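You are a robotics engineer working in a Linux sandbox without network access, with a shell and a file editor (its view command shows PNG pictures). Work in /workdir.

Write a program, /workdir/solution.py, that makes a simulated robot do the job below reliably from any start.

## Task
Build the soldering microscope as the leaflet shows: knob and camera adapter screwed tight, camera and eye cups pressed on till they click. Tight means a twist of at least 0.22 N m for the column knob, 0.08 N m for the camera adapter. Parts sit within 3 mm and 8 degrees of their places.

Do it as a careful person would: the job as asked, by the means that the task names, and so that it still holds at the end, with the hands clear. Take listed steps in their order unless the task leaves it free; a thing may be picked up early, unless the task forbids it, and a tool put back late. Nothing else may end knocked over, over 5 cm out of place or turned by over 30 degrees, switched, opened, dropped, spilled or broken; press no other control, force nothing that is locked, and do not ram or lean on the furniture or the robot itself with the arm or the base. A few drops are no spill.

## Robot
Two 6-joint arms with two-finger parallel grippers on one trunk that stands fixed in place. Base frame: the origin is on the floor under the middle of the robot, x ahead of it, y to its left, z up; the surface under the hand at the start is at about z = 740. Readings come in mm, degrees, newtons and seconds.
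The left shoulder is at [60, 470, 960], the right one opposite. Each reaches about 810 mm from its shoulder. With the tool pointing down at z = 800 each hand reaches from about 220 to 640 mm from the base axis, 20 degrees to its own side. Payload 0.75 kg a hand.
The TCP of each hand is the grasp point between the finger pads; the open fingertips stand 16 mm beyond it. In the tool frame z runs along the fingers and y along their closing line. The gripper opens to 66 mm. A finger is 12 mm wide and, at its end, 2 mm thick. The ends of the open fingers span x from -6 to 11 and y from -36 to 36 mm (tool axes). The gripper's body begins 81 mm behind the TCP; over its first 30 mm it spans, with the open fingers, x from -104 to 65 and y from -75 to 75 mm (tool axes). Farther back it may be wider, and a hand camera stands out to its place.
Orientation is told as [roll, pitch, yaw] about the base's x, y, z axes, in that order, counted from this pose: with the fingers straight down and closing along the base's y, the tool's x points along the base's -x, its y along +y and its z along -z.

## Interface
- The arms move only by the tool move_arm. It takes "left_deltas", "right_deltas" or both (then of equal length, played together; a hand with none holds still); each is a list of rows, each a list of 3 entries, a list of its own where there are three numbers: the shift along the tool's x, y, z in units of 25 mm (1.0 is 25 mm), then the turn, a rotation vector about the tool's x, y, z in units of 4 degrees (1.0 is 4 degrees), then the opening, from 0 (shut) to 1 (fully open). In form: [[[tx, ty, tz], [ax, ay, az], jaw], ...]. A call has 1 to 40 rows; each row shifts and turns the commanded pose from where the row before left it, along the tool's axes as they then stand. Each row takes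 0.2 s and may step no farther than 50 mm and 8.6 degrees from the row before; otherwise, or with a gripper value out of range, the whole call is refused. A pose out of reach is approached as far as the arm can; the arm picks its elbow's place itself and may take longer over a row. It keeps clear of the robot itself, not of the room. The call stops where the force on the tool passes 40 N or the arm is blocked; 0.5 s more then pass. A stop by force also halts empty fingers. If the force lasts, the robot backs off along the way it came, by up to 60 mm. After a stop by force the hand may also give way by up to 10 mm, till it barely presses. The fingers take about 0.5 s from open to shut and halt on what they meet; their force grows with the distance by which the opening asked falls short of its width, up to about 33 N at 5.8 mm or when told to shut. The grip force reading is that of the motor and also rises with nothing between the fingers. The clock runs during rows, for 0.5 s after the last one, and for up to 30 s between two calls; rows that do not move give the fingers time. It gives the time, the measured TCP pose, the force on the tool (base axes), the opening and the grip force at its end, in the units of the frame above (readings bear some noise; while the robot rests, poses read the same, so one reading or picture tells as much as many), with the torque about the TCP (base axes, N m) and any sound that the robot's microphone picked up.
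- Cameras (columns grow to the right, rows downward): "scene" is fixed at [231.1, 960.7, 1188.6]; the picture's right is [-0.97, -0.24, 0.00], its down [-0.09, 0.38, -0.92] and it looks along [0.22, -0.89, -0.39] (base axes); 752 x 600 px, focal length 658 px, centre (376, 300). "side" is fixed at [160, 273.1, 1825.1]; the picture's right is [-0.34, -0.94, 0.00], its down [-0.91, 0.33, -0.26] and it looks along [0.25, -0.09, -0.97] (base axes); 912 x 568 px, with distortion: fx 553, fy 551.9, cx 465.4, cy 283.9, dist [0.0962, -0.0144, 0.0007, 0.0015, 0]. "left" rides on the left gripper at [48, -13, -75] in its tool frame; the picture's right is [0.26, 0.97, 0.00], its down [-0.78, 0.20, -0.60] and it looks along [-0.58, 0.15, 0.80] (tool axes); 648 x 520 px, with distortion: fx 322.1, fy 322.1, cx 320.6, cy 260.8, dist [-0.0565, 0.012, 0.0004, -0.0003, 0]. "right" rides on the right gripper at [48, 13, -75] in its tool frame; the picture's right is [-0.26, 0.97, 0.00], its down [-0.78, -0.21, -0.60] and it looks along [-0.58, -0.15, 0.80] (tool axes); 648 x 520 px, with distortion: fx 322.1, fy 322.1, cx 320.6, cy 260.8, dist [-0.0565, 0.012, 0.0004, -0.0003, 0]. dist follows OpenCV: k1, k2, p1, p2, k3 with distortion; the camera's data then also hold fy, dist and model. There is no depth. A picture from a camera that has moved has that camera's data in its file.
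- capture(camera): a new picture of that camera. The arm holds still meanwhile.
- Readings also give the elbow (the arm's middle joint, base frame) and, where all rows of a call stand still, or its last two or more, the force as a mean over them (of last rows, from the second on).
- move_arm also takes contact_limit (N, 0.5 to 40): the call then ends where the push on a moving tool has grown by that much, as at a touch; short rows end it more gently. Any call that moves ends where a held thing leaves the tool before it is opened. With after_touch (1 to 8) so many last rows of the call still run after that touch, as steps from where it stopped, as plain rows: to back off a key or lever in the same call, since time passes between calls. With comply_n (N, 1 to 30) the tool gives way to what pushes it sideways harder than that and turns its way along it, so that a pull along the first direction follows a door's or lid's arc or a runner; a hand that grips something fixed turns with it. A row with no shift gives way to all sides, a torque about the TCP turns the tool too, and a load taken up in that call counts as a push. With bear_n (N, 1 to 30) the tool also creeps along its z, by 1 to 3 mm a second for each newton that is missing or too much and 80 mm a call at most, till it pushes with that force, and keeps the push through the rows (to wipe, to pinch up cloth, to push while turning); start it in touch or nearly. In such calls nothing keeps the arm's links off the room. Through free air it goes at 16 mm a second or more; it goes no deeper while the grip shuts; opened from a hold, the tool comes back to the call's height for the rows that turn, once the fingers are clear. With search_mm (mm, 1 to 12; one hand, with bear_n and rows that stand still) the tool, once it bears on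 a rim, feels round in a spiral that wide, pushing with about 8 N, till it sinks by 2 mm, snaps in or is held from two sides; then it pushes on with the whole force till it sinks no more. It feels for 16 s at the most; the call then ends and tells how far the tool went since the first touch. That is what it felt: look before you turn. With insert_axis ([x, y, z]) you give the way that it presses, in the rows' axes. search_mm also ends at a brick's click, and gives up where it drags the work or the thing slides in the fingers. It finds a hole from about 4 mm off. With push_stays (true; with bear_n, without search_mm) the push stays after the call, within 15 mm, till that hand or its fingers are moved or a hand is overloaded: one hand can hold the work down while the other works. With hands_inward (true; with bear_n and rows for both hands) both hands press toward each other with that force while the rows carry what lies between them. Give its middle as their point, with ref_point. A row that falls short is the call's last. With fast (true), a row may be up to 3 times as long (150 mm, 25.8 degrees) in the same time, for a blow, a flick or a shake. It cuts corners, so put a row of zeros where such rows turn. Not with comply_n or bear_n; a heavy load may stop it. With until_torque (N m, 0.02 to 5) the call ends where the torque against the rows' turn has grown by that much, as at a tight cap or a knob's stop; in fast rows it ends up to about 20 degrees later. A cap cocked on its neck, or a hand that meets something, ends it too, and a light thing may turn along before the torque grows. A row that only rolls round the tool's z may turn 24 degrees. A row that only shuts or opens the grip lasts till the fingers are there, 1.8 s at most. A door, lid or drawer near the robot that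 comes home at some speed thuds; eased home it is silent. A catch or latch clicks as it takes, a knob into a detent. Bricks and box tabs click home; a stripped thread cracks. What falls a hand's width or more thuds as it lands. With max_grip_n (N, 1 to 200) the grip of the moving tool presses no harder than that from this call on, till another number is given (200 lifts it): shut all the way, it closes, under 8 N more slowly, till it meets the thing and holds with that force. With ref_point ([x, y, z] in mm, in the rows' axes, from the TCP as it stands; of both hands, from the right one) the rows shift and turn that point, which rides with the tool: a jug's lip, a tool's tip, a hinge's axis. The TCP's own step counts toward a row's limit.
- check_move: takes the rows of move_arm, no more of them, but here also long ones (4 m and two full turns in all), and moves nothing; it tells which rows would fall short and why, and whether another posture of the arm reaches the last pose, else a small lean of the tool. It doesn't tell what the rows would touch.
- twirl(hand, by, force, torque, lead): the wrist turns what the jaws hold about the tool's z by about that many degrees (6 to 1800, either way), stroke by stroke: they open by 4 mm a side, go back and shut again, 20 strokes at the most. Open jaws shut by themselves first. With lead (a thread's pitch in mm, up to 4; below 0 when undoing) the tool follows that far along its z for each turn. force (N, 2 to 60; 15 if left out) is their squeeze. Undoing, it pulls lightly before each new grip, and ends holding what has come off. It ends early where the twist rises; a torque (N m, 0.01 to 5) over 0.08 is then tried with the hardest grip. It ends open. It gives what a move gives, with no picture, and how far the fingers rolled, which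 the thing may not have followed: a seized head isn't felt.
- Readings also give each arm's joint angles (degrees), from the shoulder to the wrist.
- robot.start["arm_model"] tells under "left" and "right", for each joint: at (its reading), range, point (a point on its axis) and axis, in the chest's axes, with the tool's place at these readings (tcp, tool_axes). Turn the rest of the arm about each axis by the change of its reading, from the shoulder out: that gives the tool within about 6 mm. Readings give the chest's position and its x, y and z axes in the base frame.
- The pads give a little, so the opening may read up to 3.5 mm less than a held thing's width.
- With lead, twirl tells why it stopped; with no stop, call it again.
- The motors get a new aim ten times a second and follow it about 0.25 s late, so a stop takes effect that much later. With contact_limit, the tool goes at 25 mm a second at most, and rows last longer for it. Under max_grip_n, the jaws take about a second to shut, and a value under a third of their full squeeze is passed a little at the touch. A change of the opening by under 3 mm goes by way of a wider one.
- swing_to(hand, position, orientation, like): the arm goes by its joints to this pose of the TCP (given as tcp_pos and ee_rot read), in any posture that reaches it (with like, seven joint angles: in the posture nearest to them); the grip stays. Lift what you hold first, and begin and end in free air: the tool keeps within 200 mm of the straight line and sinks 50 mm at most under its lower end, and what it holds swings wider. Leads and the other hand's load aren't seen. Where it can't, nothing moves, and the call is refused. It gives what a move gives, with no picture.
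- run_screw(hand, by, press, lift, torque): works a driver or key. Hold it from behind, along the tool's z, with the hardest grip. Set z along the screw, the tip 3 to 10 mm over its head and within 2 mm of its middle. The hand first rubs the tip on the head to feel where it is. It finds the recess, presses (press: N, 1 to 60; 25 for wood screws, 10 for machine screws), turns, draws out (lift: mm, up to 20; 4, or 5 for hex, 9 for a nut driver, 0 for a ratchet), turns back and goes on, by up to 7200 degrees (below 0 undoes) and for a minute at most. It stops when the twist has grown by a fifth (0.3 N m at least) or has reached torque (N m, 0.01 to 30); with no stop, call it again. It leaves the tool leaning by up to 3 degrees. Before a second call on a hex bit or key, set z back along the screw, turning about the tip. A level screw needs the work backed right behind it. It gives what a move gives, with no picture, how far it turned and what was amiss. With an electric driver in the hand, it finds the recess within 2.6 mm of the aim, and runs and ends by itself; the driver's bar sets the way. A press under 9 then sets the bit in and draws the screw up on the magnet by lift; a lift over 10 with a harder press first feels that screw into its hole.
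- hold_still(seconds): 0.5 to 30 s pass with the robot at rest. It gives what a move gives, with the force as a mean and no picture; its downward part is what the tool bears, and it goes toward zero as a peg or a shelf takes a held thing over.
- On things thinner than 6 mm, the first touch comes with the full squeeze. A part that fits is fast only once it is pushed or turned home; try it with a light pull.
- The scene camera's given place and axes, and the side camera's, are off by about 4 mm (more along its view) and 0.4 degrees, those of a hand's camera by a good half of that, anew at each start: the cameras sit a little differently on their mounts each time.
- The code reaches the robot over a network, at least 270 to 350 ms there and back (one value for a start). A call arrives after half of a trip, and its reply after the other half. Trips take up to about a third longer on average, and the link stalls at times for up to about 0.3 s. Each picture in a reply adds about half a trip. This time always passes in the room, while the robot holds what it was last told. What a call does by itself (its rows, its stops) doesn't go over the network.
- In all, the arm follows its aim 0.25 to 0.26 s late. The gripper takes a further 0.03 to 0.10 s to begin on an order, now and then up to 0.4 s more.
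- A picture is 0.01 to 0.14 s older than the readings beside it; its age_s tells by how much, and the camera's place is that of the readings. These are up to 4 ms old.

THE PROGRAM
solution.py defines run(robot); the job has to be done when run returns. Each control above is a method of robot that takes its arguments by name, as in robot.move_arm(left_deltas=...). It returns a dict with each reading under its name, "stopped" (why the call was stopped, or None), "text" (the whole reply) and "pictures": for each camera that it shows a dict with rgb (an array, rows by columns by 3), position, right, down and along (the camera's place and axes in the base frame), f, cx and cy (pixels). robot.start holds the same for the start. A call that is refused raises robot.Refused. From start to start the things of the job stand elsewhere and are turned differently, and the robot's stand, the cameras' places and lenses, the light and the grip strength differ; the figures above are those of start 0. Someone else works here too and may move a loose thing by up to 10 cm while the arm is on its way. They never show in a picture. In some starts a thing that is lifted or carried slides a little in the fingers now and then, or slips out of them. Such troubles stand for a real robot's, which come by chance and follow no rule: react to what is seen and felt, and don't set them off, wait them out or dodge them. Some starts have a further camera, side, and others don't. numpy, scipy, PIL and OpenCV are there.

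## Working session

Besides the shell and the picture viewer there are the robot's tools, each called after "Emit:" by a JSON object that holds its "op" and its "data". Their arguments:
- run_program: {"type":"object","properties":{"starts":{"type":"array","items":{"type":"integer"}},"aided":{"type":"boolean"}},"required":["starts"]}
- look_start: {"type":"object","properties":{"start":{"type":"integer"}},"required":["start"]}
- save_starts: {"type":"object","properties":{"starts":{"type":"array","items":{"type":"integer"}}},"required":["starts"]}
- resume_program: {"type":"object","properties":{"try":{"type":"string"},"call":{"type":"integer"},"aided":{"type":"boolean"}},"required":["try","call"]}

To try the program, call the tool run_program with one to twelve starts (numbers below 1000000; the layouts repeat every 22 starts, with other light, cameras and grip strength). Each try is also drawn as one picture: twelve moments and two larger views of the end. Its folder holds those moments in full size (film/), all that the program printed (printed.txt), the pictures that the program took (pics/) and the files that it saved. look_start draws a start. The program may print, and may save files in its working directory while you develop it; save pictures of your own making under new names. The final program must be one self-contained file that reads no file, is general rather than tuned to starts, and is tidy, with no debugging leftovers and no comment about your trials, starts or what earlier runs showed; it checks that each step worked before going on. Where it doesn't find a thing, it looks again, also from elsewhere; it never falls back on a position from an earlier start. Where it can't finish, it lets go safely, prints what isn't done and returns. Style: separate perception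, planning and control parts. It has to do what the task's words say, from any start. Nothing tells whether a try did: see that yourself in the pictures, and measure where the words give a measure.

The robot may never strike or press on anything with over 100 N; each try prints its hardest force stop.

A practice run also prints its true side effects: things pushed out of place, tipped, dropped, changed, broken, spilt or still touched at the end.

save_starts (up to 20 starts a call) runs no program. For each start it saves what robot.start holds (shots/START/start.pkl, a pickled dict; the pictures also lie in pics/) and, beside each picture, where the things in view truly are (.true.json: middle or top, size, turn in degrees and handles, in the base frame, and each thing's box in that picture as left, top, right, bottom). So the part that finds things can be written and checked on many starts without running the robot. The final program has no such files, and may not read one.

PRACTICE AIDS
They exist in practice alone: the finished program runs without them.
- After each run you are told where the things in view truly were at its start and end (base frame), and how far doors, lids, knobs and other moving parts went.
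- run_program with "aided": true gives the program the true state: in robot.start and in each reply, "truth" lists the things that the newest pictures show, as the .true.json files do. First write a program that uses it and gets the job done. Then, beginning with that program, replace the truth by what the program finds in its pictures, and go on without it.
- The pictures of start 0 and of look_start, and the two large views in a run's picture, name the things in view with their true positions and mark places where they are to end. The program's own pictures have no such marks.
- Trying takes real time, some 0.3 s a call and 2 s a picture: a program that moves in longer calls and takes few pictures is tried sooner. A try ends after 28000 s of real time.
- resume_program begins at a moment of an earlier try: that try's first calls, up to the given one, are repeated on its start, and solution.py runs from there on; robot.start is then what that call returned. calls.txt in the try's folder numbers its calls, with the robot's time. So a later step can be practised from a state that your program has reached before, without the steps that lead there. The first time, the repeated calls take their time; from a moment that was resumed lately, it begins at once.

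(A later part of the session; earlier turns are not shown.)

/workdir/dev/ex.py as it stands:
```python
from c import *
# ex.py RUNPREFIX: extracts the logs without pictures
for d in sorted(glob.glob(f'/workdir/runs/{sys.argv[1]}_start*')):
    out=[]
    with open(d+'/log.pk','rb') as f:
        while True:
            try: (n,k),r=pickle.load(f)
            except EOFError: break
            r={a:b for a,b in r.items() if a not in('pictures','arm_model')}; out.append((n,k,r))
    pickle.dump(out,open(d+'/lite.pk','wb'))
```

```bash
cd /workdir/dev; cat yw.py; (python ex.py 031 > /dev/null 2>&1); for s in 48 49 50 51 54 55 58 59 61 62 63 65; do echo "== $s $(tail -1 ../runs/031_start$s/times.txt)"; grep -E "review|poke|SWUNG" ../runs/031_start$s/notes.txt | cut -c1-220; done
```

```text
import sys,glob,pickle,re,numpy as np
# yw.py RUN: true yaws of stand / ring light / focus arm / head at the end of each step
for d in sorted(glob.glob(f'/workdir/runs/{sys.argv[1]}_start*'),key=lambda d:int(d.split('start')[1])):
    L=pickle.load(open(d+'/lite.pk','rb')); st=dict(l.split() for l in open(d+'/states.txt'))
    def at(n,name,z=850):
        for i in range(n,max(n-40,0),-1):
            if L[i][0]=='capture':
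                r=[t for t in L[i][2].get('truth') or [] if name in t['name'] and t['centre'][2]>z]
                if r: return r
    out=d[-7:]
    for k,n in st.items():
        if k not in sys.argv[2:]: continue
        n=int(n); p,r,f,h=(at(n,*a) for a in(('plate',763),('ring light',),('focus arm',),('prism',)))
        out+=f" | {k[:-4]}: "+' '.join(f"{(t[0]['yaw']+90+45)%90-45:3.0f}" if t else '  -' for t in(p,r,f))
        out+=(f" ({p[0]['centre'][0]:.0f},{p[0]['centre'][1]:.0f})" if p else '')
    print(out)
== 48 alldone 926 wall 5876 calls 5293 cpu 395
460 review [bg 930/1119 | bg 761/859] [-3.0, -0.7] ring:4/1 focu:2/1
466 poke T(  0 -1  1)[143/184 bg 419/480 | 103/117 bg 605/656] -3.0 5.2 (0.1 -12.3 0.7) (-6.0 -2.6 2.2) ring:4/1 focu:2/1
469 poke T(  0 -1  1)[134/170 bg 434/475 | 106/119 bg 601/661] -1.4 2.4 (0.7 -1.3 -0.2) (-5.9 -2.8 2.0) ring:3/1 focu:1/1
472 poke T(  0 -1  1)[130/169 bg 419/469 | 107/117 bg 601/662] -0.2 0.4 (0.6 0.4 -0.1) (-5.7 -3.4 2.7) ring:1/1 focu:0/1
480 review [bg 934/1058 | bg 881/1026] [-0.0, 1.1] ring:1/1 focu:0/1
486 poke T( -0 -1  1)[57/81 bg 323/336 | 233/260 bg 401/448] 1.4 2.4 (0.0 11.3 -0.3) (-8.3 4.2 2.9) ring:1/1 focu:0/1
489 poke T( -0 -0  1)[45/83 bg 280/296 | 242/260 bg 401/452] -0.1 -0.1 (0.5 -0.0 -0.7) (-7.6 5.6 3.6) ring:2/1 focu:2/1
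497 review [bg 953/1060 | bg 804/897] [-1.2, -0.3] ring:2/1 focu:2/1
503 poke T(  0 -1  1)[143/184 bg 435/476 | 106/118 bg 597/646] -1.2 2.1 (2.5 -10.5 0.2) (-5.7 -2.8 1.4) ring:2/1 focu:2/1
506 poke T(  0 -1  0)[134/170 bg 422/470 | 106/119 bg 598/658] -0.8 1.3 (1.3 -0.5 0.8) (-5.6 -3.9 1.4) ring:2/1 focu:1/1
509 poke T(  0 -1  1)[128/169 bg 427/476 | 104/116 bg 609/660] -0.4 0.8 (1.0 0.1 0.6) (-5.2 -2.1 1.8) ring:2/1 focu:1/1
512 poke T(  0 -1  1)[133/173 bg 412/459 | 106/116 bg 591/655] 0.0 -0.0 (1.6 0.9 0.0) (-5.6 -1.9 2.0) ring:1/1 focu:1/1
520 review [bg 938/1059 | bg 882/1028] [0.0, 0.5] ring:1/1 focu:1/1
903 review [bg 1093/1331 | bg 843/1019] [5.9] ring:1/0 focu:1/0 head:-4/0 knob:44/0z965 adap:-20/0z1012
909 poke T( -1 -0  0)[115/150 bg 244/327 | 130/172 bg 379/459] 5.8 3.1 (-10.1 3.2 3.5) (-3.2 -5.1 2.0) ring:1/0 focu:1/0 head:-4/0 knob:44/0z965 adap:-20/0z1012
912 poke T( -2 -0  1)[83/153 bg 253/338 | 127/170 bg 317/398] 4.6 2.5 (-1.0 2.3 0.5) (-4.2 -5.2 1.6) ring:1/0 focu:1/0 head:-3/0 knob:44/0z965 adap:-18/0z1012
915 poke T( -1 -1  1)[129/166 bg 263/342 | 132/167 bg 308/396] 1.2 0.7 (1.0 1.7 -0.6) (-5.7 -5.2 1.7) ring:1/0 focu:1/0 head:0/0 knob:44/0z965 adap:-15/0z1012
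918 poke T( -2 -0  1)[84/122 bg 244/340 | 133/166 bg 309/390] -0.7 -0.4 (2.1 0.5 0.5) (-4.2 -4.7 1.0) ring:1/0 focu:1/0 head:2/0 knob:44/0z965 adap:-13/0z1012
926 review [bg 1017/1189 | bg 987/1198] [-1.4] ring:1/0 focu:1/0 head:3/0 knob:44/0z965 adap:-13/0z1012
== 49 alldone 952 wall 5725 calls 5188 cpu 356
452 review [bg 760/887 | bg 787/878] [0.2, -1.3] ring:1/1 focu:3/1
458 poke T( -1  1  0)[35/35 bg 395/474 | 243/260 bg 374/451] -1.6 2.7 (0.1 -11.8 -1.0) (-6.8 -4.7 3.2) ring:1/1 focu:3/1
461 poke T( -1  2  0)[35/35 bg 371/437 | 243/260 bg 384/451] -0.1 0.2 (-0.1 -0.0 0.9) (-8.1 -5.3 2.4) ring:0/1 focu:1/1
469 review [bg 745/876 | bg 979/1125] [1.2, 0.2] ring:0/1 focu:1/1
475 poke T( -0  1  1)[37/56 bg 374/498 | 102/111 bg 612/673] 1.3 2.1 (-1.1 10.9 0.4) (-6.2 3.9 3.4) ring:0/1 focu:1/1
478 poke T( -0  2  1)[41/58 bg 357/469 | 104/112 bg 631/681] -0.0 -0.0 (0.7 -0.2 0.4) (-6.3 4.1 3.4) ring:1/1 focu:2/1
486 review [bg 907/1124 | bg 940/1048] [-0.2, -0.7] ring:1/1 focu:2/1
952 review [bg 829/1042 | bg 928/1151] [0.8] ring:2/0 focu:3/0 head:3/0 knob:-68/0z965 adap:111/0z1012
== 50 alldone 986 wall 6255 calls 5617 cpu 434
496 review [bg 888/1023 | bg 807/930] [1.2, -0.9] ring:0/1 focu:2/1
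502 poke T(  1 -2  0)[40/46 bg 404/489 | 90/107 bg 515/579] 1.3 2.1 (0.6 8.9 -1.1) (-6.0 5.7 1.8) ring:0/1 focu:2/1
505 poke T(  0 -2  0)[39/45 bg 398/472 | 90/106 bg 532/585] 1.1 1.9 (0.9 0.3 0.8) (-6.5 5.6 2.9) ring:0/1 focu:2/1
508 poke T(  0 -2  0)[37/44 bg 400/471 | 91/104 bg 527/584] 0.4 0.6 (0.5 -1.0 -0.0) (-5.8 5.2 1.8) ring:1/1 focu:3/1
511 poke T(  0 -2  0)[38/44 bg 396/470 | 92/104 bg 526/585] 0.0 0.1 (0.5 -1.8 -0.2) (-7.3 6.7 3.4) ring:1/1 focu:3/1
519 review [bg 978/1180 | bg 786/910] [-0.2, -1.7] ring:1/1 focu:3/1
525 poke T(  1 -2  1)[162/260 bg 135/149 | 229/260 bg 458/519] -1.9 3.2 (-0.2 -10.4 0.4) (-7.4 -1.7 2.6) ring:1/1 focu:3/1
528 poke T(  1 -3  1)[168/260 bg 132/145 | 235/260 bg 462/528] -0.6 1.0 (1.3 0.4 -0.1) (-6.7 -2.1 4.1) ring:0/1 focu:2/1
531 poke T(  1 -3  1)[162/260 bg 130/143 | 236/260 bg 456/518] -0.3 0.6 (1.0 0.8 -0.3) (-7.4 -2.7 2.2) ring:0/1 focu:1/1
539 review [bg 945/1071 | bg 887/1030] [1.1, -0.2] ring:0/1 focu:1/1
545 poke T(  0 -2  0)[38/44 bg 415/504 | 99/109 bg 510/569] 1.2 2.0 (0.5 10.5 -2.3) (-5.3 4.9 1.8) ring:0/1 focu:1/1
548 poke T(  0 -2  0)[37/43 bg 391/465 | 93/108 bg 520/568] 1.0 1.7 (-0.4 -0.1 -1.4) (-5.9 6.3 2.6) ring:0/1 focu:2/1
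551 poke T(  0 -2  0)[37/43 bg 391/464 | 89/107 bg 523/573] 0.2 0.3 (-0.2 -1.4 -1.0) (-5.9 6.2 3.1) ring:1/1 focu:2/1
559 review [bg 971/1159 | bg 795/896] [-0.1, -1.1] ring:1/1 focu:2/1
565 poke T(  1 -3  1)[166/260 bg 132/144 | 233/260 bg 471/533] -1.3 2.2 (0.5 -9.7 1.8) (-6.9 -1.1 2.0) ring:1/1 focu:2/1
568 poke T(  1 -3  1)[160/260 bg 129/141 | 238/260 bg 466/527] -0.8 1.3 (-0.1 -0.5 -1.0) (-6.9 -1.7 2.2) ring:1/1 focu:2/1
571 poke T(  1 -3  1)[163/260 bg 131/140 | 241/260 bg 473/528] -0.6 1.0 (-0.4 0.1 -0.5) (-7.6 -2.0 2.5) ring:1/1 focu:2/1
574 poke T(  1 -3  1)[168/260 bg 129/143 | 234/260 bg 475/529] -0.3 0.5 (0.9 1.0 -0.8) (-7.2 -1.9 3.3) ring:0/1 focu:1/1
582 review [bg 947/1079 | bg 889/1036] [0.7, -0.1] ring:1/1 focu:1/1
962 review [bg 1007/1231 | bg 933/1129] [2.3] ring:1/0 focu:2/0 head:0/0 knob:42/0z965 adap:247/0z1012
968 poke T(  0 -2  0)[95/149 bg 293/367 | 110/134 bg 366/482] 2.6 1.3 (-8.0 -0.1 1.0) (-3.8 -4.4 1.1) ring:1/0 focu:2/0 head:0/0 knob:42/0z965 adap:247/0z1012
971 poke T( -0 -2  0)[98/147 bg 266/370 | 111/134 bg 380/496] 2.4 1.2 (-0.2 0.4 0.5) (-3.7 -4.6 1.8) ring:1/0 focu:2/0 head:0/0 knob:42/0z965 adap:247/0z1012
974 poke T( -0 -2  0)[83/134 bg 296/366 | 105/132 bg 367/488] 2.3 1.1 (0.6 0.6 0.1) (-4.8 -5.3 0.9) ring:1/0 focu:2/0 head:0/0 knob:42/0z965 adap:247/0z1012
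977 poke T( -0 -2  0)[107/149 bg 284/374 | 108/135 bg 377/487] 1.8 0.9 (0.6 0.4 1.7) (-3.0 -5.4 1.0) ring:1/0 focu:2/0 head:0/0 knob:42/0z965 adap:247/0z1012
986 review [bg 921/1099 | bg 914/1124] [0.7] ring:1/0 focu:2/0 head:1/0 knob:42/0z965 adap:248/0z1012
== 51 alldone 996 wall 6166 calls 5624 cpu 350
399 review [bg 991/1121 | bg 1023/1115] [-0.6, 1.0] ring:2/1 focu:0/1
405 poke T( -1 -1  1)[53/69 bg 276/296 | 233/260 bg 541/582] 1.2 2.1 (-0.6 9.9 0.7) (-6.6 3.3 3.2) ring:2/1 focu:0/1
408 poke T( -1 -1  0)[54/69 bg 243/268 | 234/260 bg 545/585] 1.3 2.1 (0.5 -0.7 0.0) (-6.5 2.6 2.6) ring:2/1 focu:0/1
411 poke T( -2 -1  1)[53/69 bg 246/271 | 235/260 bg 544/590] 1.3 2.2 (0.6 -1.6 -0.0) (-7.2 2.8 2.0) ring:2/1 focu:0/1
414 poke T( -1 -0  1)[53/70 bg 247/271 | 233/260 bg 550/594] 0.8 1.4 (1.0 -3.0 0.2) (-6.9 3.1 2.2) ring:2/1 focu:1/1
423 review [bg 976/1123 | bg 1013/1114] [-1.3, -0.0] ring:3/1 focu:1/1
429 poke T( -2 -1  1)[44/58 bg 565/643 | 103/124 bg 513/575] -1.5 2.5 (-0.4 -8.7 0.3) (-6.7 -4.5 2.8) ring:3/1 focu:1/1
432 poke T( -2 -1  1)[47/58 bg 549/612 | 106/122 bg 520/576] -0.2 0.4 (-0.7 0.0 -0.1) (-6.6 -5.4 3.0) ring:1/1 focu:1/1
440 review [bg 779/863 | bg 1051/1205] [0.0, 0.6] ring:1/1 focu:1/1
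972 review [bg 1047/1245 | bg 979/1126] [2.3] ring:0/0 focu:-1/0 head:-3/0 knob:235/0z965 adap:-64/0z1012
978 poke T( -4 -1  0)[111/151 bg 284/346 | 129/160 bg 368/442] 2.6 1.3 (-8.9 0.5 1.8) (-2.7 -8.1 2.0) ring:0/0 focu:-1/0 head:-3/0 knob:235/0z965 adap:-64/0z1012
981 poke T( -4 -0  0)[80/153 bg 277/339 | 125/155 bg 340/428] 2.4 1.2 (0.4 -0.6 0.4) (-2.3 -6.7 1.5) ring:0/0 focu:-1/0 head:-3/0 knob:235/0z965 adap:-64/0z1012
984 poke T( -4 -0  0)[88/151 bg 280/340 | 121/152 bg 345/426] 2.3 1.1 (0.8 0.2 0.4) (-2.8 -7.6 1.1) ring:0/0 focu:-1/0 head:-3/0 knob:235/0z965 adap:-64/0z1012
987 poke T( -3 -0  1)[111/156 bg 292/348 | 132/155 bg 359/434] 1.2 0.6 (1.0 -0.0 -0.0) (-3.3 -7.3 1.8) ring:0/0 focu:-1/0 head:-2/0 knob:235/0z965 adap:-63/0z1012
996 review [bg 1059/1206 | bg 1269/1501] [-0.2] ring:0/0 focu:-1/0 head:0/0 knob:235/0z965 adap:-62/0z1012
== 54 alldone 931 wall 5486 calls 4953 cpu 352
442 review [bg 783/893 | bg 777/894] [5.2, 3.0] ring:-4/1 focu:-2/1
448 poke T(  2  3  1)[51/82 bg 264/370 | 106/122 bg 599/669] 5.3 9.8 (1.7 15.3 0.5) (-7.4 3.3 4.7) ring:-4/1 focu:-2/1
451 poke T(  2  3  1)[45/75 bg 277/337 | 102/119 bg 599/672] 1.7 3.2 (-0.1 1.2 -1.2) (-3.6 2.1 2.0) ring:-1/1 focu:0/1
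454 poke T(  2  3  1)[44/76 bg 281/334 | 101/114 bg 598/669] 0.4 0.8 (-0.6 -1.0 -1.1) (-7.9 5.0 2.9) ring:1/1 focu:0/1
457 poke T(  2  4  0)[45/75 bg 278/329 | 103/114 bg 603/671] -0.2 -0.3 (-0.4 -2.3 -0.2) (-7.4 4.1 3.7) ring:1/1 focu:0/1
465 review [bg 868/1016 | bg 962/1081] [-0.3, 0.8] ring:1/1 focu:0/1
471 poke T(  3  4  1)[107/155 bg 273/336 | 216/260 bg 475/522] 0.7 1.2 (-2.0 7.6 0.5) (-5.7 3.2 2.5) ring:1/1 focu:0/1
474 poke T(  3  3  1)[116/170 bg 261/322 | 229/260 bg 461/505] 0.6 1.0 (-0.3 1.3 -0.4) (-5.8 3.5 2.3) ring:1/1 focu:0/1
477 poke T(  3  3  1)[118/168 bg 259/323 | 231/260 bg 464/515] 0.6 1.1 (0.2 0.3 -0.6) (-6.3 4.2 2.9) ring:1/1 focu:0/1
480 poke T(  3  3  1)[116/167 bg 253/320 | 233/260 bg 466/515] 0.6 1.2 (0.8 -0.6 -0.6) (-8.5 4.5 1.9) ring:1/1 focu:1/1
489 review [bg 869/1011 | bg 957/1067] [-0.3, 0.1] ring:2/1 focu:1/1
931 review [bg 970/1166 | bg 1003/1227] [-0.1] ring:0/0 focu:-2/0 head:-2/0 knob:224/0z965 adap:154/0z1012
== 55 alldone 899 wall 5412 calls 4845 cpu 376
470 review [bg 822/944 | bg 782/860] [-2.7, -1.7] ring:4/1 focu:3/1
476 poke T(  0  2  0)[85/117 bg 368/448 | 107/128 bg 639/706] -3.0 5.2 (2.2 -11.5 -0.1) (-4.4 -1.9 1.7) ring:4/1 focu:3/1
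479 poke T(  0  2  0)[79/100 bg 354/434 | 107/128 bg 646/712] -1.1 1.9 (0.2 -1.1 -0.5) (-6.0 -2.4 3.4) ring:2/1 focu:2/1
482 poke T(  0  2 -0)[85/107 bg 342/424 | 108/129 bg 644/710] -0.4 0.7 (0.6 0.6 0.4) (-4.8 -2.1 3.3) ring:2/1 focu:2/1
485 poke T(  0  2  0)[86/108 bg 334/412 | 109/129 bg 643/710] 0.1 -0.1 (0.5 1.4 0.3) (-5.0 -2.1 2.2) ring:1/1 focu:2/1
493 review [bg 974/1100 | bg 903/1042] [0.2, -0.5] ring:1/1 focu:2/1
875 review [bg 1023/1241 | bg 1084/1232] [3.3] ring:2/0 focu:4/0 head:1/0 knob:106/0z965 adap:88/0z1012
881 poke T( -2  3  1)[106/134 bg 293/364 | 146/178 bg 370/464] 3.1 1.6 (-9.6 2.1 0.3) (-2.6 -3.8 0.3) ring:2/0 focu:4/0 head:1/0 knob:106/0z965 adap:88/0z1012
884 poke T( -2  3  1)[94/127 bg 264/341 | 141/175 bg 364/461] 3.0 1.5 (-0.7 -0.5 0.4) (-3.6 -4.7 0.7) ring:2/0 focu:4/0 head:1/0 knob:106/0z965 adap:88/0z1012
887 poke T( -2  3  0)[100/129 bg 266/328 | 143/179 bg 369/469] 2.9 1.5 (0.0 -0.2 0.9) (-2.9 -5.1 1.5) ring:2/0 focu:4/0 head:1/0 knob:106/0z965 adap:88/0z1012
890 poke T( -2  3  1)[98/128 bg 277/334 | 134/172 bg 357/451] 1.8 0.9 (0.5 -0.1 -0.5) (-4.6 -3.4 2.0) ring:2/0 focu:4/0 head:2/0 knob:106/0z965 adap:90/0z1012
899 review [bg 1070/1265 | bg 987/1164] [0.6] ring:2/0 focu:4/0 head:3/0 knob:106/0z965 adap:91/0z1012
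== 58 alldone 923 wall 6007 calls 5382 cpu 407
429 review [bg 752/873 | bg 801/899] [1.5, 1.6] ring:0/1 focu:-1/1
435 poke T( -4 -5  1)[43/60 bg 404/509 | 110/118 bg 610/680] 1.6 2.7 (0.4 9.2 0.8) (-5.9 1.5 2.5) ring:0/1 focu:-1/1
438 poke T( -4 -5  1)[37/54 bg 369/433 | 107/114 bg 609/679] -0.0 -0.1 (1.2 -0.2 -0.7) (-5.1 3.3 2.6) ring:1/1 focu:0/1
446 review [bg 927/1127 | bg 930/1041] [-0.3, 0.6] ring:2/1 focu:1/1
923 review [bg 1051/1240 | bg 1041/1251] [-0.1] ring:0/0 focu:-1/0 head:-1/0 knob:139/0z965 adap:254/0z1012
== 59 alldone 944 wall 5891 calls 5328 cpu 364
421 review [bg 972/1121 | bg 795/913] [4.0, 0.8] ring:-3/1 focu:0/1
427 poke T( -1 -0  1)[53/77 bg 249/356 | 100/112 bg 578/674] 4.1 7.5 (1.4 15.7 -0.7) (-6.4 2.5 3.1) ring:-3/1 focu:0/1
430 poke T( -1  0  0)[56/88 bg 266/328 | 97/110 bg 595/690] 0.5 1.0 (0.3 -0.8 -1.2) (-6.7 4.2 3.2) ring:1/1 focu:2/1
433 poke T( -2 -0  0)[62/86 bg 247/328 | 96/109 bg 585/693] 0.2 0.3 (-0.1 -1.3 -1.0) (-5.6 3.0 2.6) ring:1/1 focu:2/1
441 review [bg 787/880 | bg 944/1107] [0.0, -0.9] ring:1/1 focu:2/1
447 poke T( -1  0  0)[38/54 bg 337/383 | 239/260 bg 391/443] -1.1 1.8 (1.4 -8.3 2.0) (-6.2 -3.6 3.3) ring:1/1 focu:2/1
450 poke T( -1  1  0)[29/39 bg 303/358 | 243/260 bg 386/438] 0.6 -0.9 (1.4 -0.7 -0.4) (-4.0 -3.8 2.2) ring:0/1 focu:1/1
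458 review [bg 775/874 | bg 983/1112] [1.1, 0.7] ring:0/1 focu:0/1
464 poke T( -2 -0  1)[135/171 bg 283/336 | 218/260 bg 491/547] 0.5 0.9 (-0.2 9.0 -0.4) (-5.2 3.6 2.1) ring:0/1 focu:0/1
467 poke T( -2  0  1)[129/173 bg 257/311 | 212/260 bg 481/547] 0.6 1.1 (1.3 0.3 -0.9) (-7.1 4.1 3.0) ring:0/1 focu:0/1
470 poke T( -1  0  1)[117/173 bg 265/309 | 219/260 bg 494/554] 0.6 1.1 (0.8 0.3 -0.6) (-6.6 3.6 2.2) ring:0/1 focu:0/1
473 poke T( -1  1  1)[145/173 bg 261/310 | 222/260 bg 492/558] 0.3 0.5 (1.1 -1.2 -0.3) (-7.5 3.6 2.2) ring:0/1 focu:1/1
481 review [bg 800/884 | bg 948/1103] [0.7, 0.2] ring:0/1 focu:1/1
921 review [bg 1236/1479 | bg 964/1202] [5.8] ring:1/0 focu:1/0 head:-4/0 knob:-40/0z965 adap:64/0z1012
927 poke T( -2  0  0)[84/169 bg 272/351 | 126/152 bg 338/437] 5.8 3.0 (-10.8 1.4 -0.6) (-2.3 -7.8 1.3) ring:1/0 focu:1/0 head:-4/0 knob:-40/0z965 adap:64/0z1012
930 poke T( -2  0  1)[82/163 bg 281/380 | 129/157 bg 359/441] 4.5 2.4 (-2.4 1.0 0.1) (-4.5 -8.5 1.1) ring:1/0 focu:1/0 head:-3/0 knob:-40/0z965 adap:66/0z1012
933 poke T( -2 -0  1)[78/153 bg 267/375 | 125/160 bg 344/436] 1.5 0.9 (-0.3 0.7 0.3) (-2.2 -6.9 1.7) ring:1/0 focu:2/0 head:0/0 knob:-40/0z965 adap:69/0z1012
936 poke T( -2 -0  1)[78/154 bg 273/374 | 129/159 bg 348/439] -0.1 -0.0 (0.6 0.6 0.1) (-5.1 -7.3 1.6) ring:1/0 focu:2/0 head:2/0 knob:-40/0z965 adap:70/0z1012
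944 review [bg 998/1171 | bg 977/1279] [-0.8] ring:1/0 focu:2/0 head:2/0 knob:-40/0z965 adap:71/0z1012
== 61 alldone 915 wall 5411 calls 4831 cpu 378
471 review [bg 964/1082 | bg 680/774] [-1.4, -5.7] ring:3/1 focu:7/1
477 poke T( -2  1 -0)[83/115 bg 380/465 | 109/130 bg 591/658] -1.6 2.7 (0.6 -9.4 0.5) (-6.8 -2.5 3.4) ring:3/1 focu:7/1
480 poke T( -1  0 -0)[82/109 bg 348/428 | 108/129 bg 594/666] -1.2 2.0 (0.9 -1.0 0.2) (-7.6 -2.7 3.1) ring:2/1 focu:7/1
483 poke T( -1  0 -0)[78/110 bg 345/424 | 113/130 bg 598/665] -0.3 0.5 (1.0 0.7 0.5) (-7.1 -3.4 2.6) ring:1/1 focu:6/1
491 review [bg 954/1063 | bg 928/1114] [-0.1, -5.1] ring:1/1 focu:6/1
497 poke T( -2  1  1)[99/114 bg 240/366 | 232/260 bg 489/546] -5.2 9.0 (1.9 -16.1 -0.6) (-6.8 -1.6 3.0) ring:1/1 focu:6/1
500 poke T( -1  1  1)[94/107 bg 279/385 | 230/260 bg 478/529] -1.3 2.3 (1.0 -1.8 -0.2) (-7.4 -2.3 2.5) ring:1/1 focu:2/1
503 poke T( -1  1  1)[95/107 bg 276/384 | 238/260 bg 485/531] -0.6 1.1 (0.4 -0.6 0.1) (-7.2 -3.2 3.2) ring:1/1 focu:2/1
506 poke T( -2  2  1)[99/110 bg 276/384 | 242/260 bg 482/532] 0.2 -0.3 (0.9 0.7 0.2) (-7.2 -3.8 2.7) ring:1/1 focu:1/1
514 review [bg 947/1048 | bg 944/1139] [0.6, 0.4] ring:1/1 focu:1/1
892 review [bg 1087/1308 | bg 1018/1253] [2.9] ring:1/0 focu:1/0 head:-2/0 knob:140/0z965 adap:28/0z1012
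898 poke T( -3  1  0)[103/135 bg 265/331 | 144/168 bg 379/454] 3.1 1.5 (-8.6 -1.0 -1.4) (-4.3 -5.1 1.2) ring:1/0 focu:1/0 head:-2/0 knob:140/0z965 adap:28/0z1012
901 poke T( -3  2  0)[102/131 bg 289/346 | 137/164 bg 395/493] 3.0 1.5 (-0.0 0.1 -0.1) (-2.9 -4.8 0.8) ring:1/0 focu:1/0 head:-2/0 knob:140/0z965 adap:28/0z1012
904 poke T( -3  1  0)[100/133 bg 280/340 | 137/164 bg 393/492] 2.1 1.1 (0.7 0.2 -0.5) (-4.2 -5.6 1.3) ring:1/0 focu:1/0 head:-1/0 knob:140/0z965 adap:29/0z1012
907 poke T( -3  1  0)[93/131 bg 281/339 | 132/163 bg 395/490] 1.1 0.6 (1.1 0.1 -0.3) (-4.1 -4.3 1.5) ring:1/0 focu:1/0 head:0/0 knob:140/0z965 adap:30/0z1012
915 review [bg 946/1109 | bg 924/1136] [0.3] ring:1/0 focu:1/0 head:1/0 knob:140/0z965 adap:31/0z1012
== 62 alldone 948 wall 5931 calls 5274 cpu 446
460 review [bg 745/899 | bg 814/959] [-0.8, 18.8] ring:2/1 focu:-17/1
466 poke T( -4 -2  0)[63/73 bg 397/525 | 215/260 bg 480/549] 19.2 33.9 (10.9 38.4 -2.7) (-5.3 4.8 2.0) ring:2/1 focu:-17/1
469 SWUNG? focus arm 0.2 0.9 16.1
469 poke T( -4 -1  0)[46/48 bg 390/521 | 231/260 bg 366/440] 1.8 3.3 (-0.4 0.4 -1.1) (-5.6 5.7 1.2) ring:4/1 focu:0/1
472 poke T( -4 -2  0)[48/48 bg 370/512 | 236/260 bg 378/449] 0.8 1.5 (-1.0 -1.5 -0.7) (-5.9 6.2 1.3) ring:4/1 focu:1/1
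475 poke T( -4 -1  0)[48/48 bg 376/512 | 234/260 bg 378/440] -0.0 -0.1 (-1.4 -3.2 -0.9) (-5.1 6.7 1.8) ring:4/1 focu:2/1
483 review [bg 996/1152 | bg 782/911] [-2.6, -0.6] ring:4/1 focu:2/1
489 poke T( -3 -2  1)[25/28 bg 519/601 | 97/127 bg 611/708] -2.9 4.9 (1.6 -13.3 0.3) (-6.0 -2.2 2.6) ring:4/1 focu:2/1
492 poke T( -3 -2  1)[33/43 bg 479/560 | 104/125 bg 616/708] -0.5 0.9 (0.5 -1.1 -0.2) (-6.5 -3.2 2.8) ring:2/1 focu:1/1
495 poke T( -3 -2  1)[36/42 bg 476/557 | 98/124 bg 616/712] -0.3 0.4 (-0.4 -1.1 -0.6) (-5.4 -2.6 2.8) ring:2/1 focu:1/1
503 review [bg 955/1102 | bg 867/1052] [-0.2, 0.7] ring:2/1 focu:1/1
509 poke T( -3 -2  0)[176/260 bg 193/220 | 242/260 bg 385/432] 0.6 1.0 (0.8 7.7 0.7) (-8.1 5.8 2.6) ring:2/1 focu:1/1
512 poke T( -3 -2  0)[179/260 bg 168/186 | 237/260 bg 382/437] 0.7 1.0 (0.4 0.4 -0.2) (-8.0 5.5 2.7) ring:2/1 focu:1/1
515 poke T( -3 -2  0)[180/260 bg 167/186 | 237/260 bg 380/434] 0.6 1.0 (0.5 -0.1 -0.5) (-7.2 5.8 3.0) ring:2/1 focu:1/1
518 poke T( -3 -2  0)[166/260 bg 164/181 | 241/260 bg 377/440] 0.2 0.3 (1.1 -0.9 -0.2) (-7.4 6.4 2.7) ring:2/1 focu:1/1
526 review [bg 769/880 | bg 779/901] [-0.9, 0.1] ring:2/1 focu:1/1
532 poke T( -3 -3  0)[36/42 bg 509/593 | 101/125 bg 599/690] -1.0 1.7 (-1.7 -9.1 0.4) (-5.0 -2.1 2.4) ring:2/1 focu:1/1
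535 poke T( -3 -2  0)[32/38 bg 488/565 | 106/126 bg 604/698] -0.5 0.8 (0.3 -0.7 0.2) (-5.4 -2.5 3.1) ring:2/1 focu:1/1
538 poke T( -3 -2  0)[24/28 bg 475/548 | 103/124 bg 609/705] -0.2 0.3 (0.0 -0.2 0.5) (-5.5 -1.3 2.2) ring:2/1 focu:1/1
546 review [bg 950/1104 | bg 872/1031] [-0.1, 0.6] ring:1/1 focu:1/1
925 review [bg 934/1158 | bg 826/1035] [4.0] ring:2/0 focu:1/0 head:-3/0 knob:212/0z965 adap:77/0z1012
931 poke T( -4 -1  0)[105/143 bg 280/346 | 103/128 bg 347/435] 4.1 2.1 (-9.8 2.3 0.9) (-3.7 -4.3 1.1) ring:2/0 focu:1/0 head:-3/0 knob:212/0z965 adap:77/0z1012
934 poke T( -5 -1  0)[102/148 bg 273/337 | 99/120 bg 328/428] 3.5 1.8 (-0.6 1.5 0.6) (-4.2 -4.6 0.7) ring:2/0 focu:1/0 head:-2/0 knob:212/0z965 adap:77/0z1012
937 poke T( -5 -1  1)[99/150 bg 273/344 | 102/127 bg 348/439] 1.8 0.9 (0.4 1.1 1.1) (-4.2 -4.6 1.1) ring:2/0 focu:1/0 head:-1/0 knob:212/0z965 adap:79/0z1012
940 poke T( -5 -1  1)[96/143 bg 283/351 | 101/124 bg 355/436] 0.4 0.2 (1.3 1.1 1.4) (-2.5 -4.1 1.0) ring:2/0 focu:1/0 head:1/0 knob:212/0z965 adap:80/0z1012
948 review [bg 895/1073 | bg 922/1142] [-0.1] ring:2/0 focu:1/0 head:1/0 knob:212/0z965 adap:81/0z1012
== 63 alldone 934 wall 5914 calls 5287 cpu 400
494 review [bg 810/952 | bg 823/976] [4.2, 7.0] ring:-3/1 focu:-6/1
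500 poke T( -1  1  0)[50/59 bg 317/425 | 104/122 bg 527/588] 4.1 7.5 (-0.0 14.0 -0.2) (-6.1 5.0 3.0) ring:-3/1 focu:-6/1
503 poke T( -1  1  1)[48/64 bg 317/405 | 100/118 bg 513/603] 0.5 0.9 (-0.1 -0.3 -0.8) (-7.3 7.0 3.2) ring:1/1 focu:-4/1
506 poke T( -1  0  1)[53/63 bg 344/433 | 102/121 bg 540/600] 0.4 0.7 (0.7 -0.9 -0.4) (-6.1 6.1 2.8) ring:1/1 focu:-4/1
509 poke T( -1  0  1)[54/61 bg 307/397 | 99/121 bg 530/606] 0.3 0.6 (-0.6 -1.0 0.5) (-5.5 5.4 3.5) ring:1/1 focu:-5/1
517 review [bg 801/934 | bg 798/937] [0.1, 6.1] ring:1/1 focu:-5/1
523 poke T( -1  1  1)[156/260 bg 114/136 | 229/260 bg 383/454] 6.0 10.5 (-0.4 18.2 1.0) (-4.7 3.6 1.7) ring:1/1 focu:-5/1
526 poke T( -1  1  1)[160/260 bg 118/135 | 223/260 bg 382/439] 0.9 1.7 (1.3 0.9 -0.2) (-6.7 7.1 3.2) ring:2/1 focu:1/1
529 poke T( -1  1  1)[159/260 bg 121/136 | 235/260 bg 372/431] 0.5 0.9 (1.2 0.0 -0.1) (-6.7 6.0 2.5) ring:2/1 focu:1/1
532 poke T( -1  1  1)[159/259 bg 114/132 | 222/260 bg 379/433] 0.2 0.3 (1.0 -0.6 0.8) (-7.2 7.2 2.2) ring:2/1 focu:1/1
540 review [bg 943/1109 | bg 768/887] [-0.6, 0.0] ring:2/1 focu:1/1
914 review [bg 1003/1243 | bg 847/1068] [6.7] ring:2/0 focu:2/0 head:-5/0 knob:4/0z965 adap:199/0z1012
920 poke T( -2  1  1)[104/138 bg 292/353 | 135/166 bg 386/482] 6.9 3.7 (-11.4 1.6 2.1) (-2.8 -3.5 0.8) ring:2/0 focu:2/0 head:-5/0 knob:4/0z965 adap:199/0z1012
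923 poke T( -2  1  1)[96/145 bg 275/339 | 128/161 bg 328/423] 4.2 2.3 (-1.7 1.2 -0.2) (-3.0 -4.1 0.8) ring:2/0 focu:2/0 head:-2/0 knob:4/0z965 adap:201/0z1012
926 poke T( -2  1  1)[92/140 bg 285/347 | 119/152 bg 320/416] 0.6 0.3 (0.7 0.7 0.6) (-3.4 -3.9 1.9) ring:2/0 focu:2/0 head:2/0 knob:4/0z965 adap:205/0z1012
934 review [bg 1073/1302 | bg 989/1227] [-1.2] ring:2/0 focu:2/0 head:3/0 knob:4/0z965 adap:206/0z1012
== 65 alldone 1013 wall 5967 calls 5317 cpu 429
506 review [bg 795/909 | bg 928/1024] [1.1, 0.4] ring:0/1 focu:1/1
512 poke T( -3  0  1)[73/83 bg 390/480 | 91/106 bg 493/533] 1.3 2.3 (-0.4 10.0 -2.6) (-8.0 5.9 3.3) ring:0/1 focu:1/1
515 poke T( -3  1  1)[62/73 bg 393/474 | 91/107 bg 487/538] 1.1 2.0 (0.3 0.2 -0.7) (-6.9 5.8 3.0) ring:0/1 focu:1/1
518 poke T( -3  0  0)[65/75 bg 383/476 | 87/103 bg 496/542] 0.3 0.6 (0.3 -1.1 -0.4) (-7.6 7.0 3.3) ring:1/1 focu:2/1
521 poke T( -3  0  1)[63/75 bg 376/469 | 82/102 bg 485/538] -0.5 -0.9 (0.3 -2.6 -0.6) (-6.5 6.2 2.2) ring:2/1 focu:2/1
529 review [bg 831/951 | bg 791/885] [-0.7, -0.7] ring:2/1 focu:2/1
535 poke T( -2  0  1)[103/121 bg 260/360 | 226/260 bg 407/471] -1.0 1.6 (-0.8 -8.2 0.9) (-9.5 -1.4 2.3) ring:2/1 focu:2/1
538 poke T( -3  1  1)[102/115 bg 246/346 | 216/260 bg 403/466] -0.6 1.0 (0.3 -1.1 0.3) (-8.7 -2.1 3.1) ring:2/1 focu:2/1
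541 poke T( -3 -0  1)[92/116 bg 246/348 | 216/260 bg 410/467] -0.1 0.2 (0.3 0.1 0.4) (-6.8 -1.7 3.1) ring:1/1 focu:1/1
549 review [bg 781/900 | bg 981/1120] [-0.1, 0.1] ring:1/1 focu:1/1
990 review [bg 1056/1283 | bg 965/1174] [6.1] ring:1/0 focu:0/0 head:-6/0 knob:-10/0z965 adap:31/0z1012
996 poke T( -4  0  1)[108/139 bg 290/370 | 129/154 bg 399/494] 6.2 3.3 (-9.6 2.4 2.3) (-3.3 -4.1 0.6) ring:1/0 focu:0/0 head:-6/0 knob:-10/0z965 adap:31/0z1012
999 poke T( -4  0  1)[93/131 bg 277/352 | 131/156 bg 350/446] 4.5 2.4 (-0.8 0.5 -0.8) (-4.8 -6.0 0.7) ring:1/0 focu:0/0 head:-4/0 knob:-10/0z965 adap:33/0z1012
1002 poke T( -4  0  1)[101/132 bg 285/356 | 135/158 bg 354/447] 2.1 1.1 (0.5 0.4 -0.8) (-4.0 -4.9 1.6) ring:1/0 focu:0/0 head:-2/0 knob:-10/0z965 adap:35/0z1012
1005 poke T( -4  1  1)[95/131 bg 294/359 | 131/156 bg 362/451] 0.3 0.2 (1.5 -0.2 -0.9) (-4.8 -4.9 1.7) ring:1/0 focu:0/0 head:0/0 knob:-10/0z965 adap:37/0z1012
1013 review [bg 1117/1305 | bg 1100/1348] [-1.0] ring:1/0 focu:0/0 head:1/0 knob:-10/0z965 adap:38/0z1012
```

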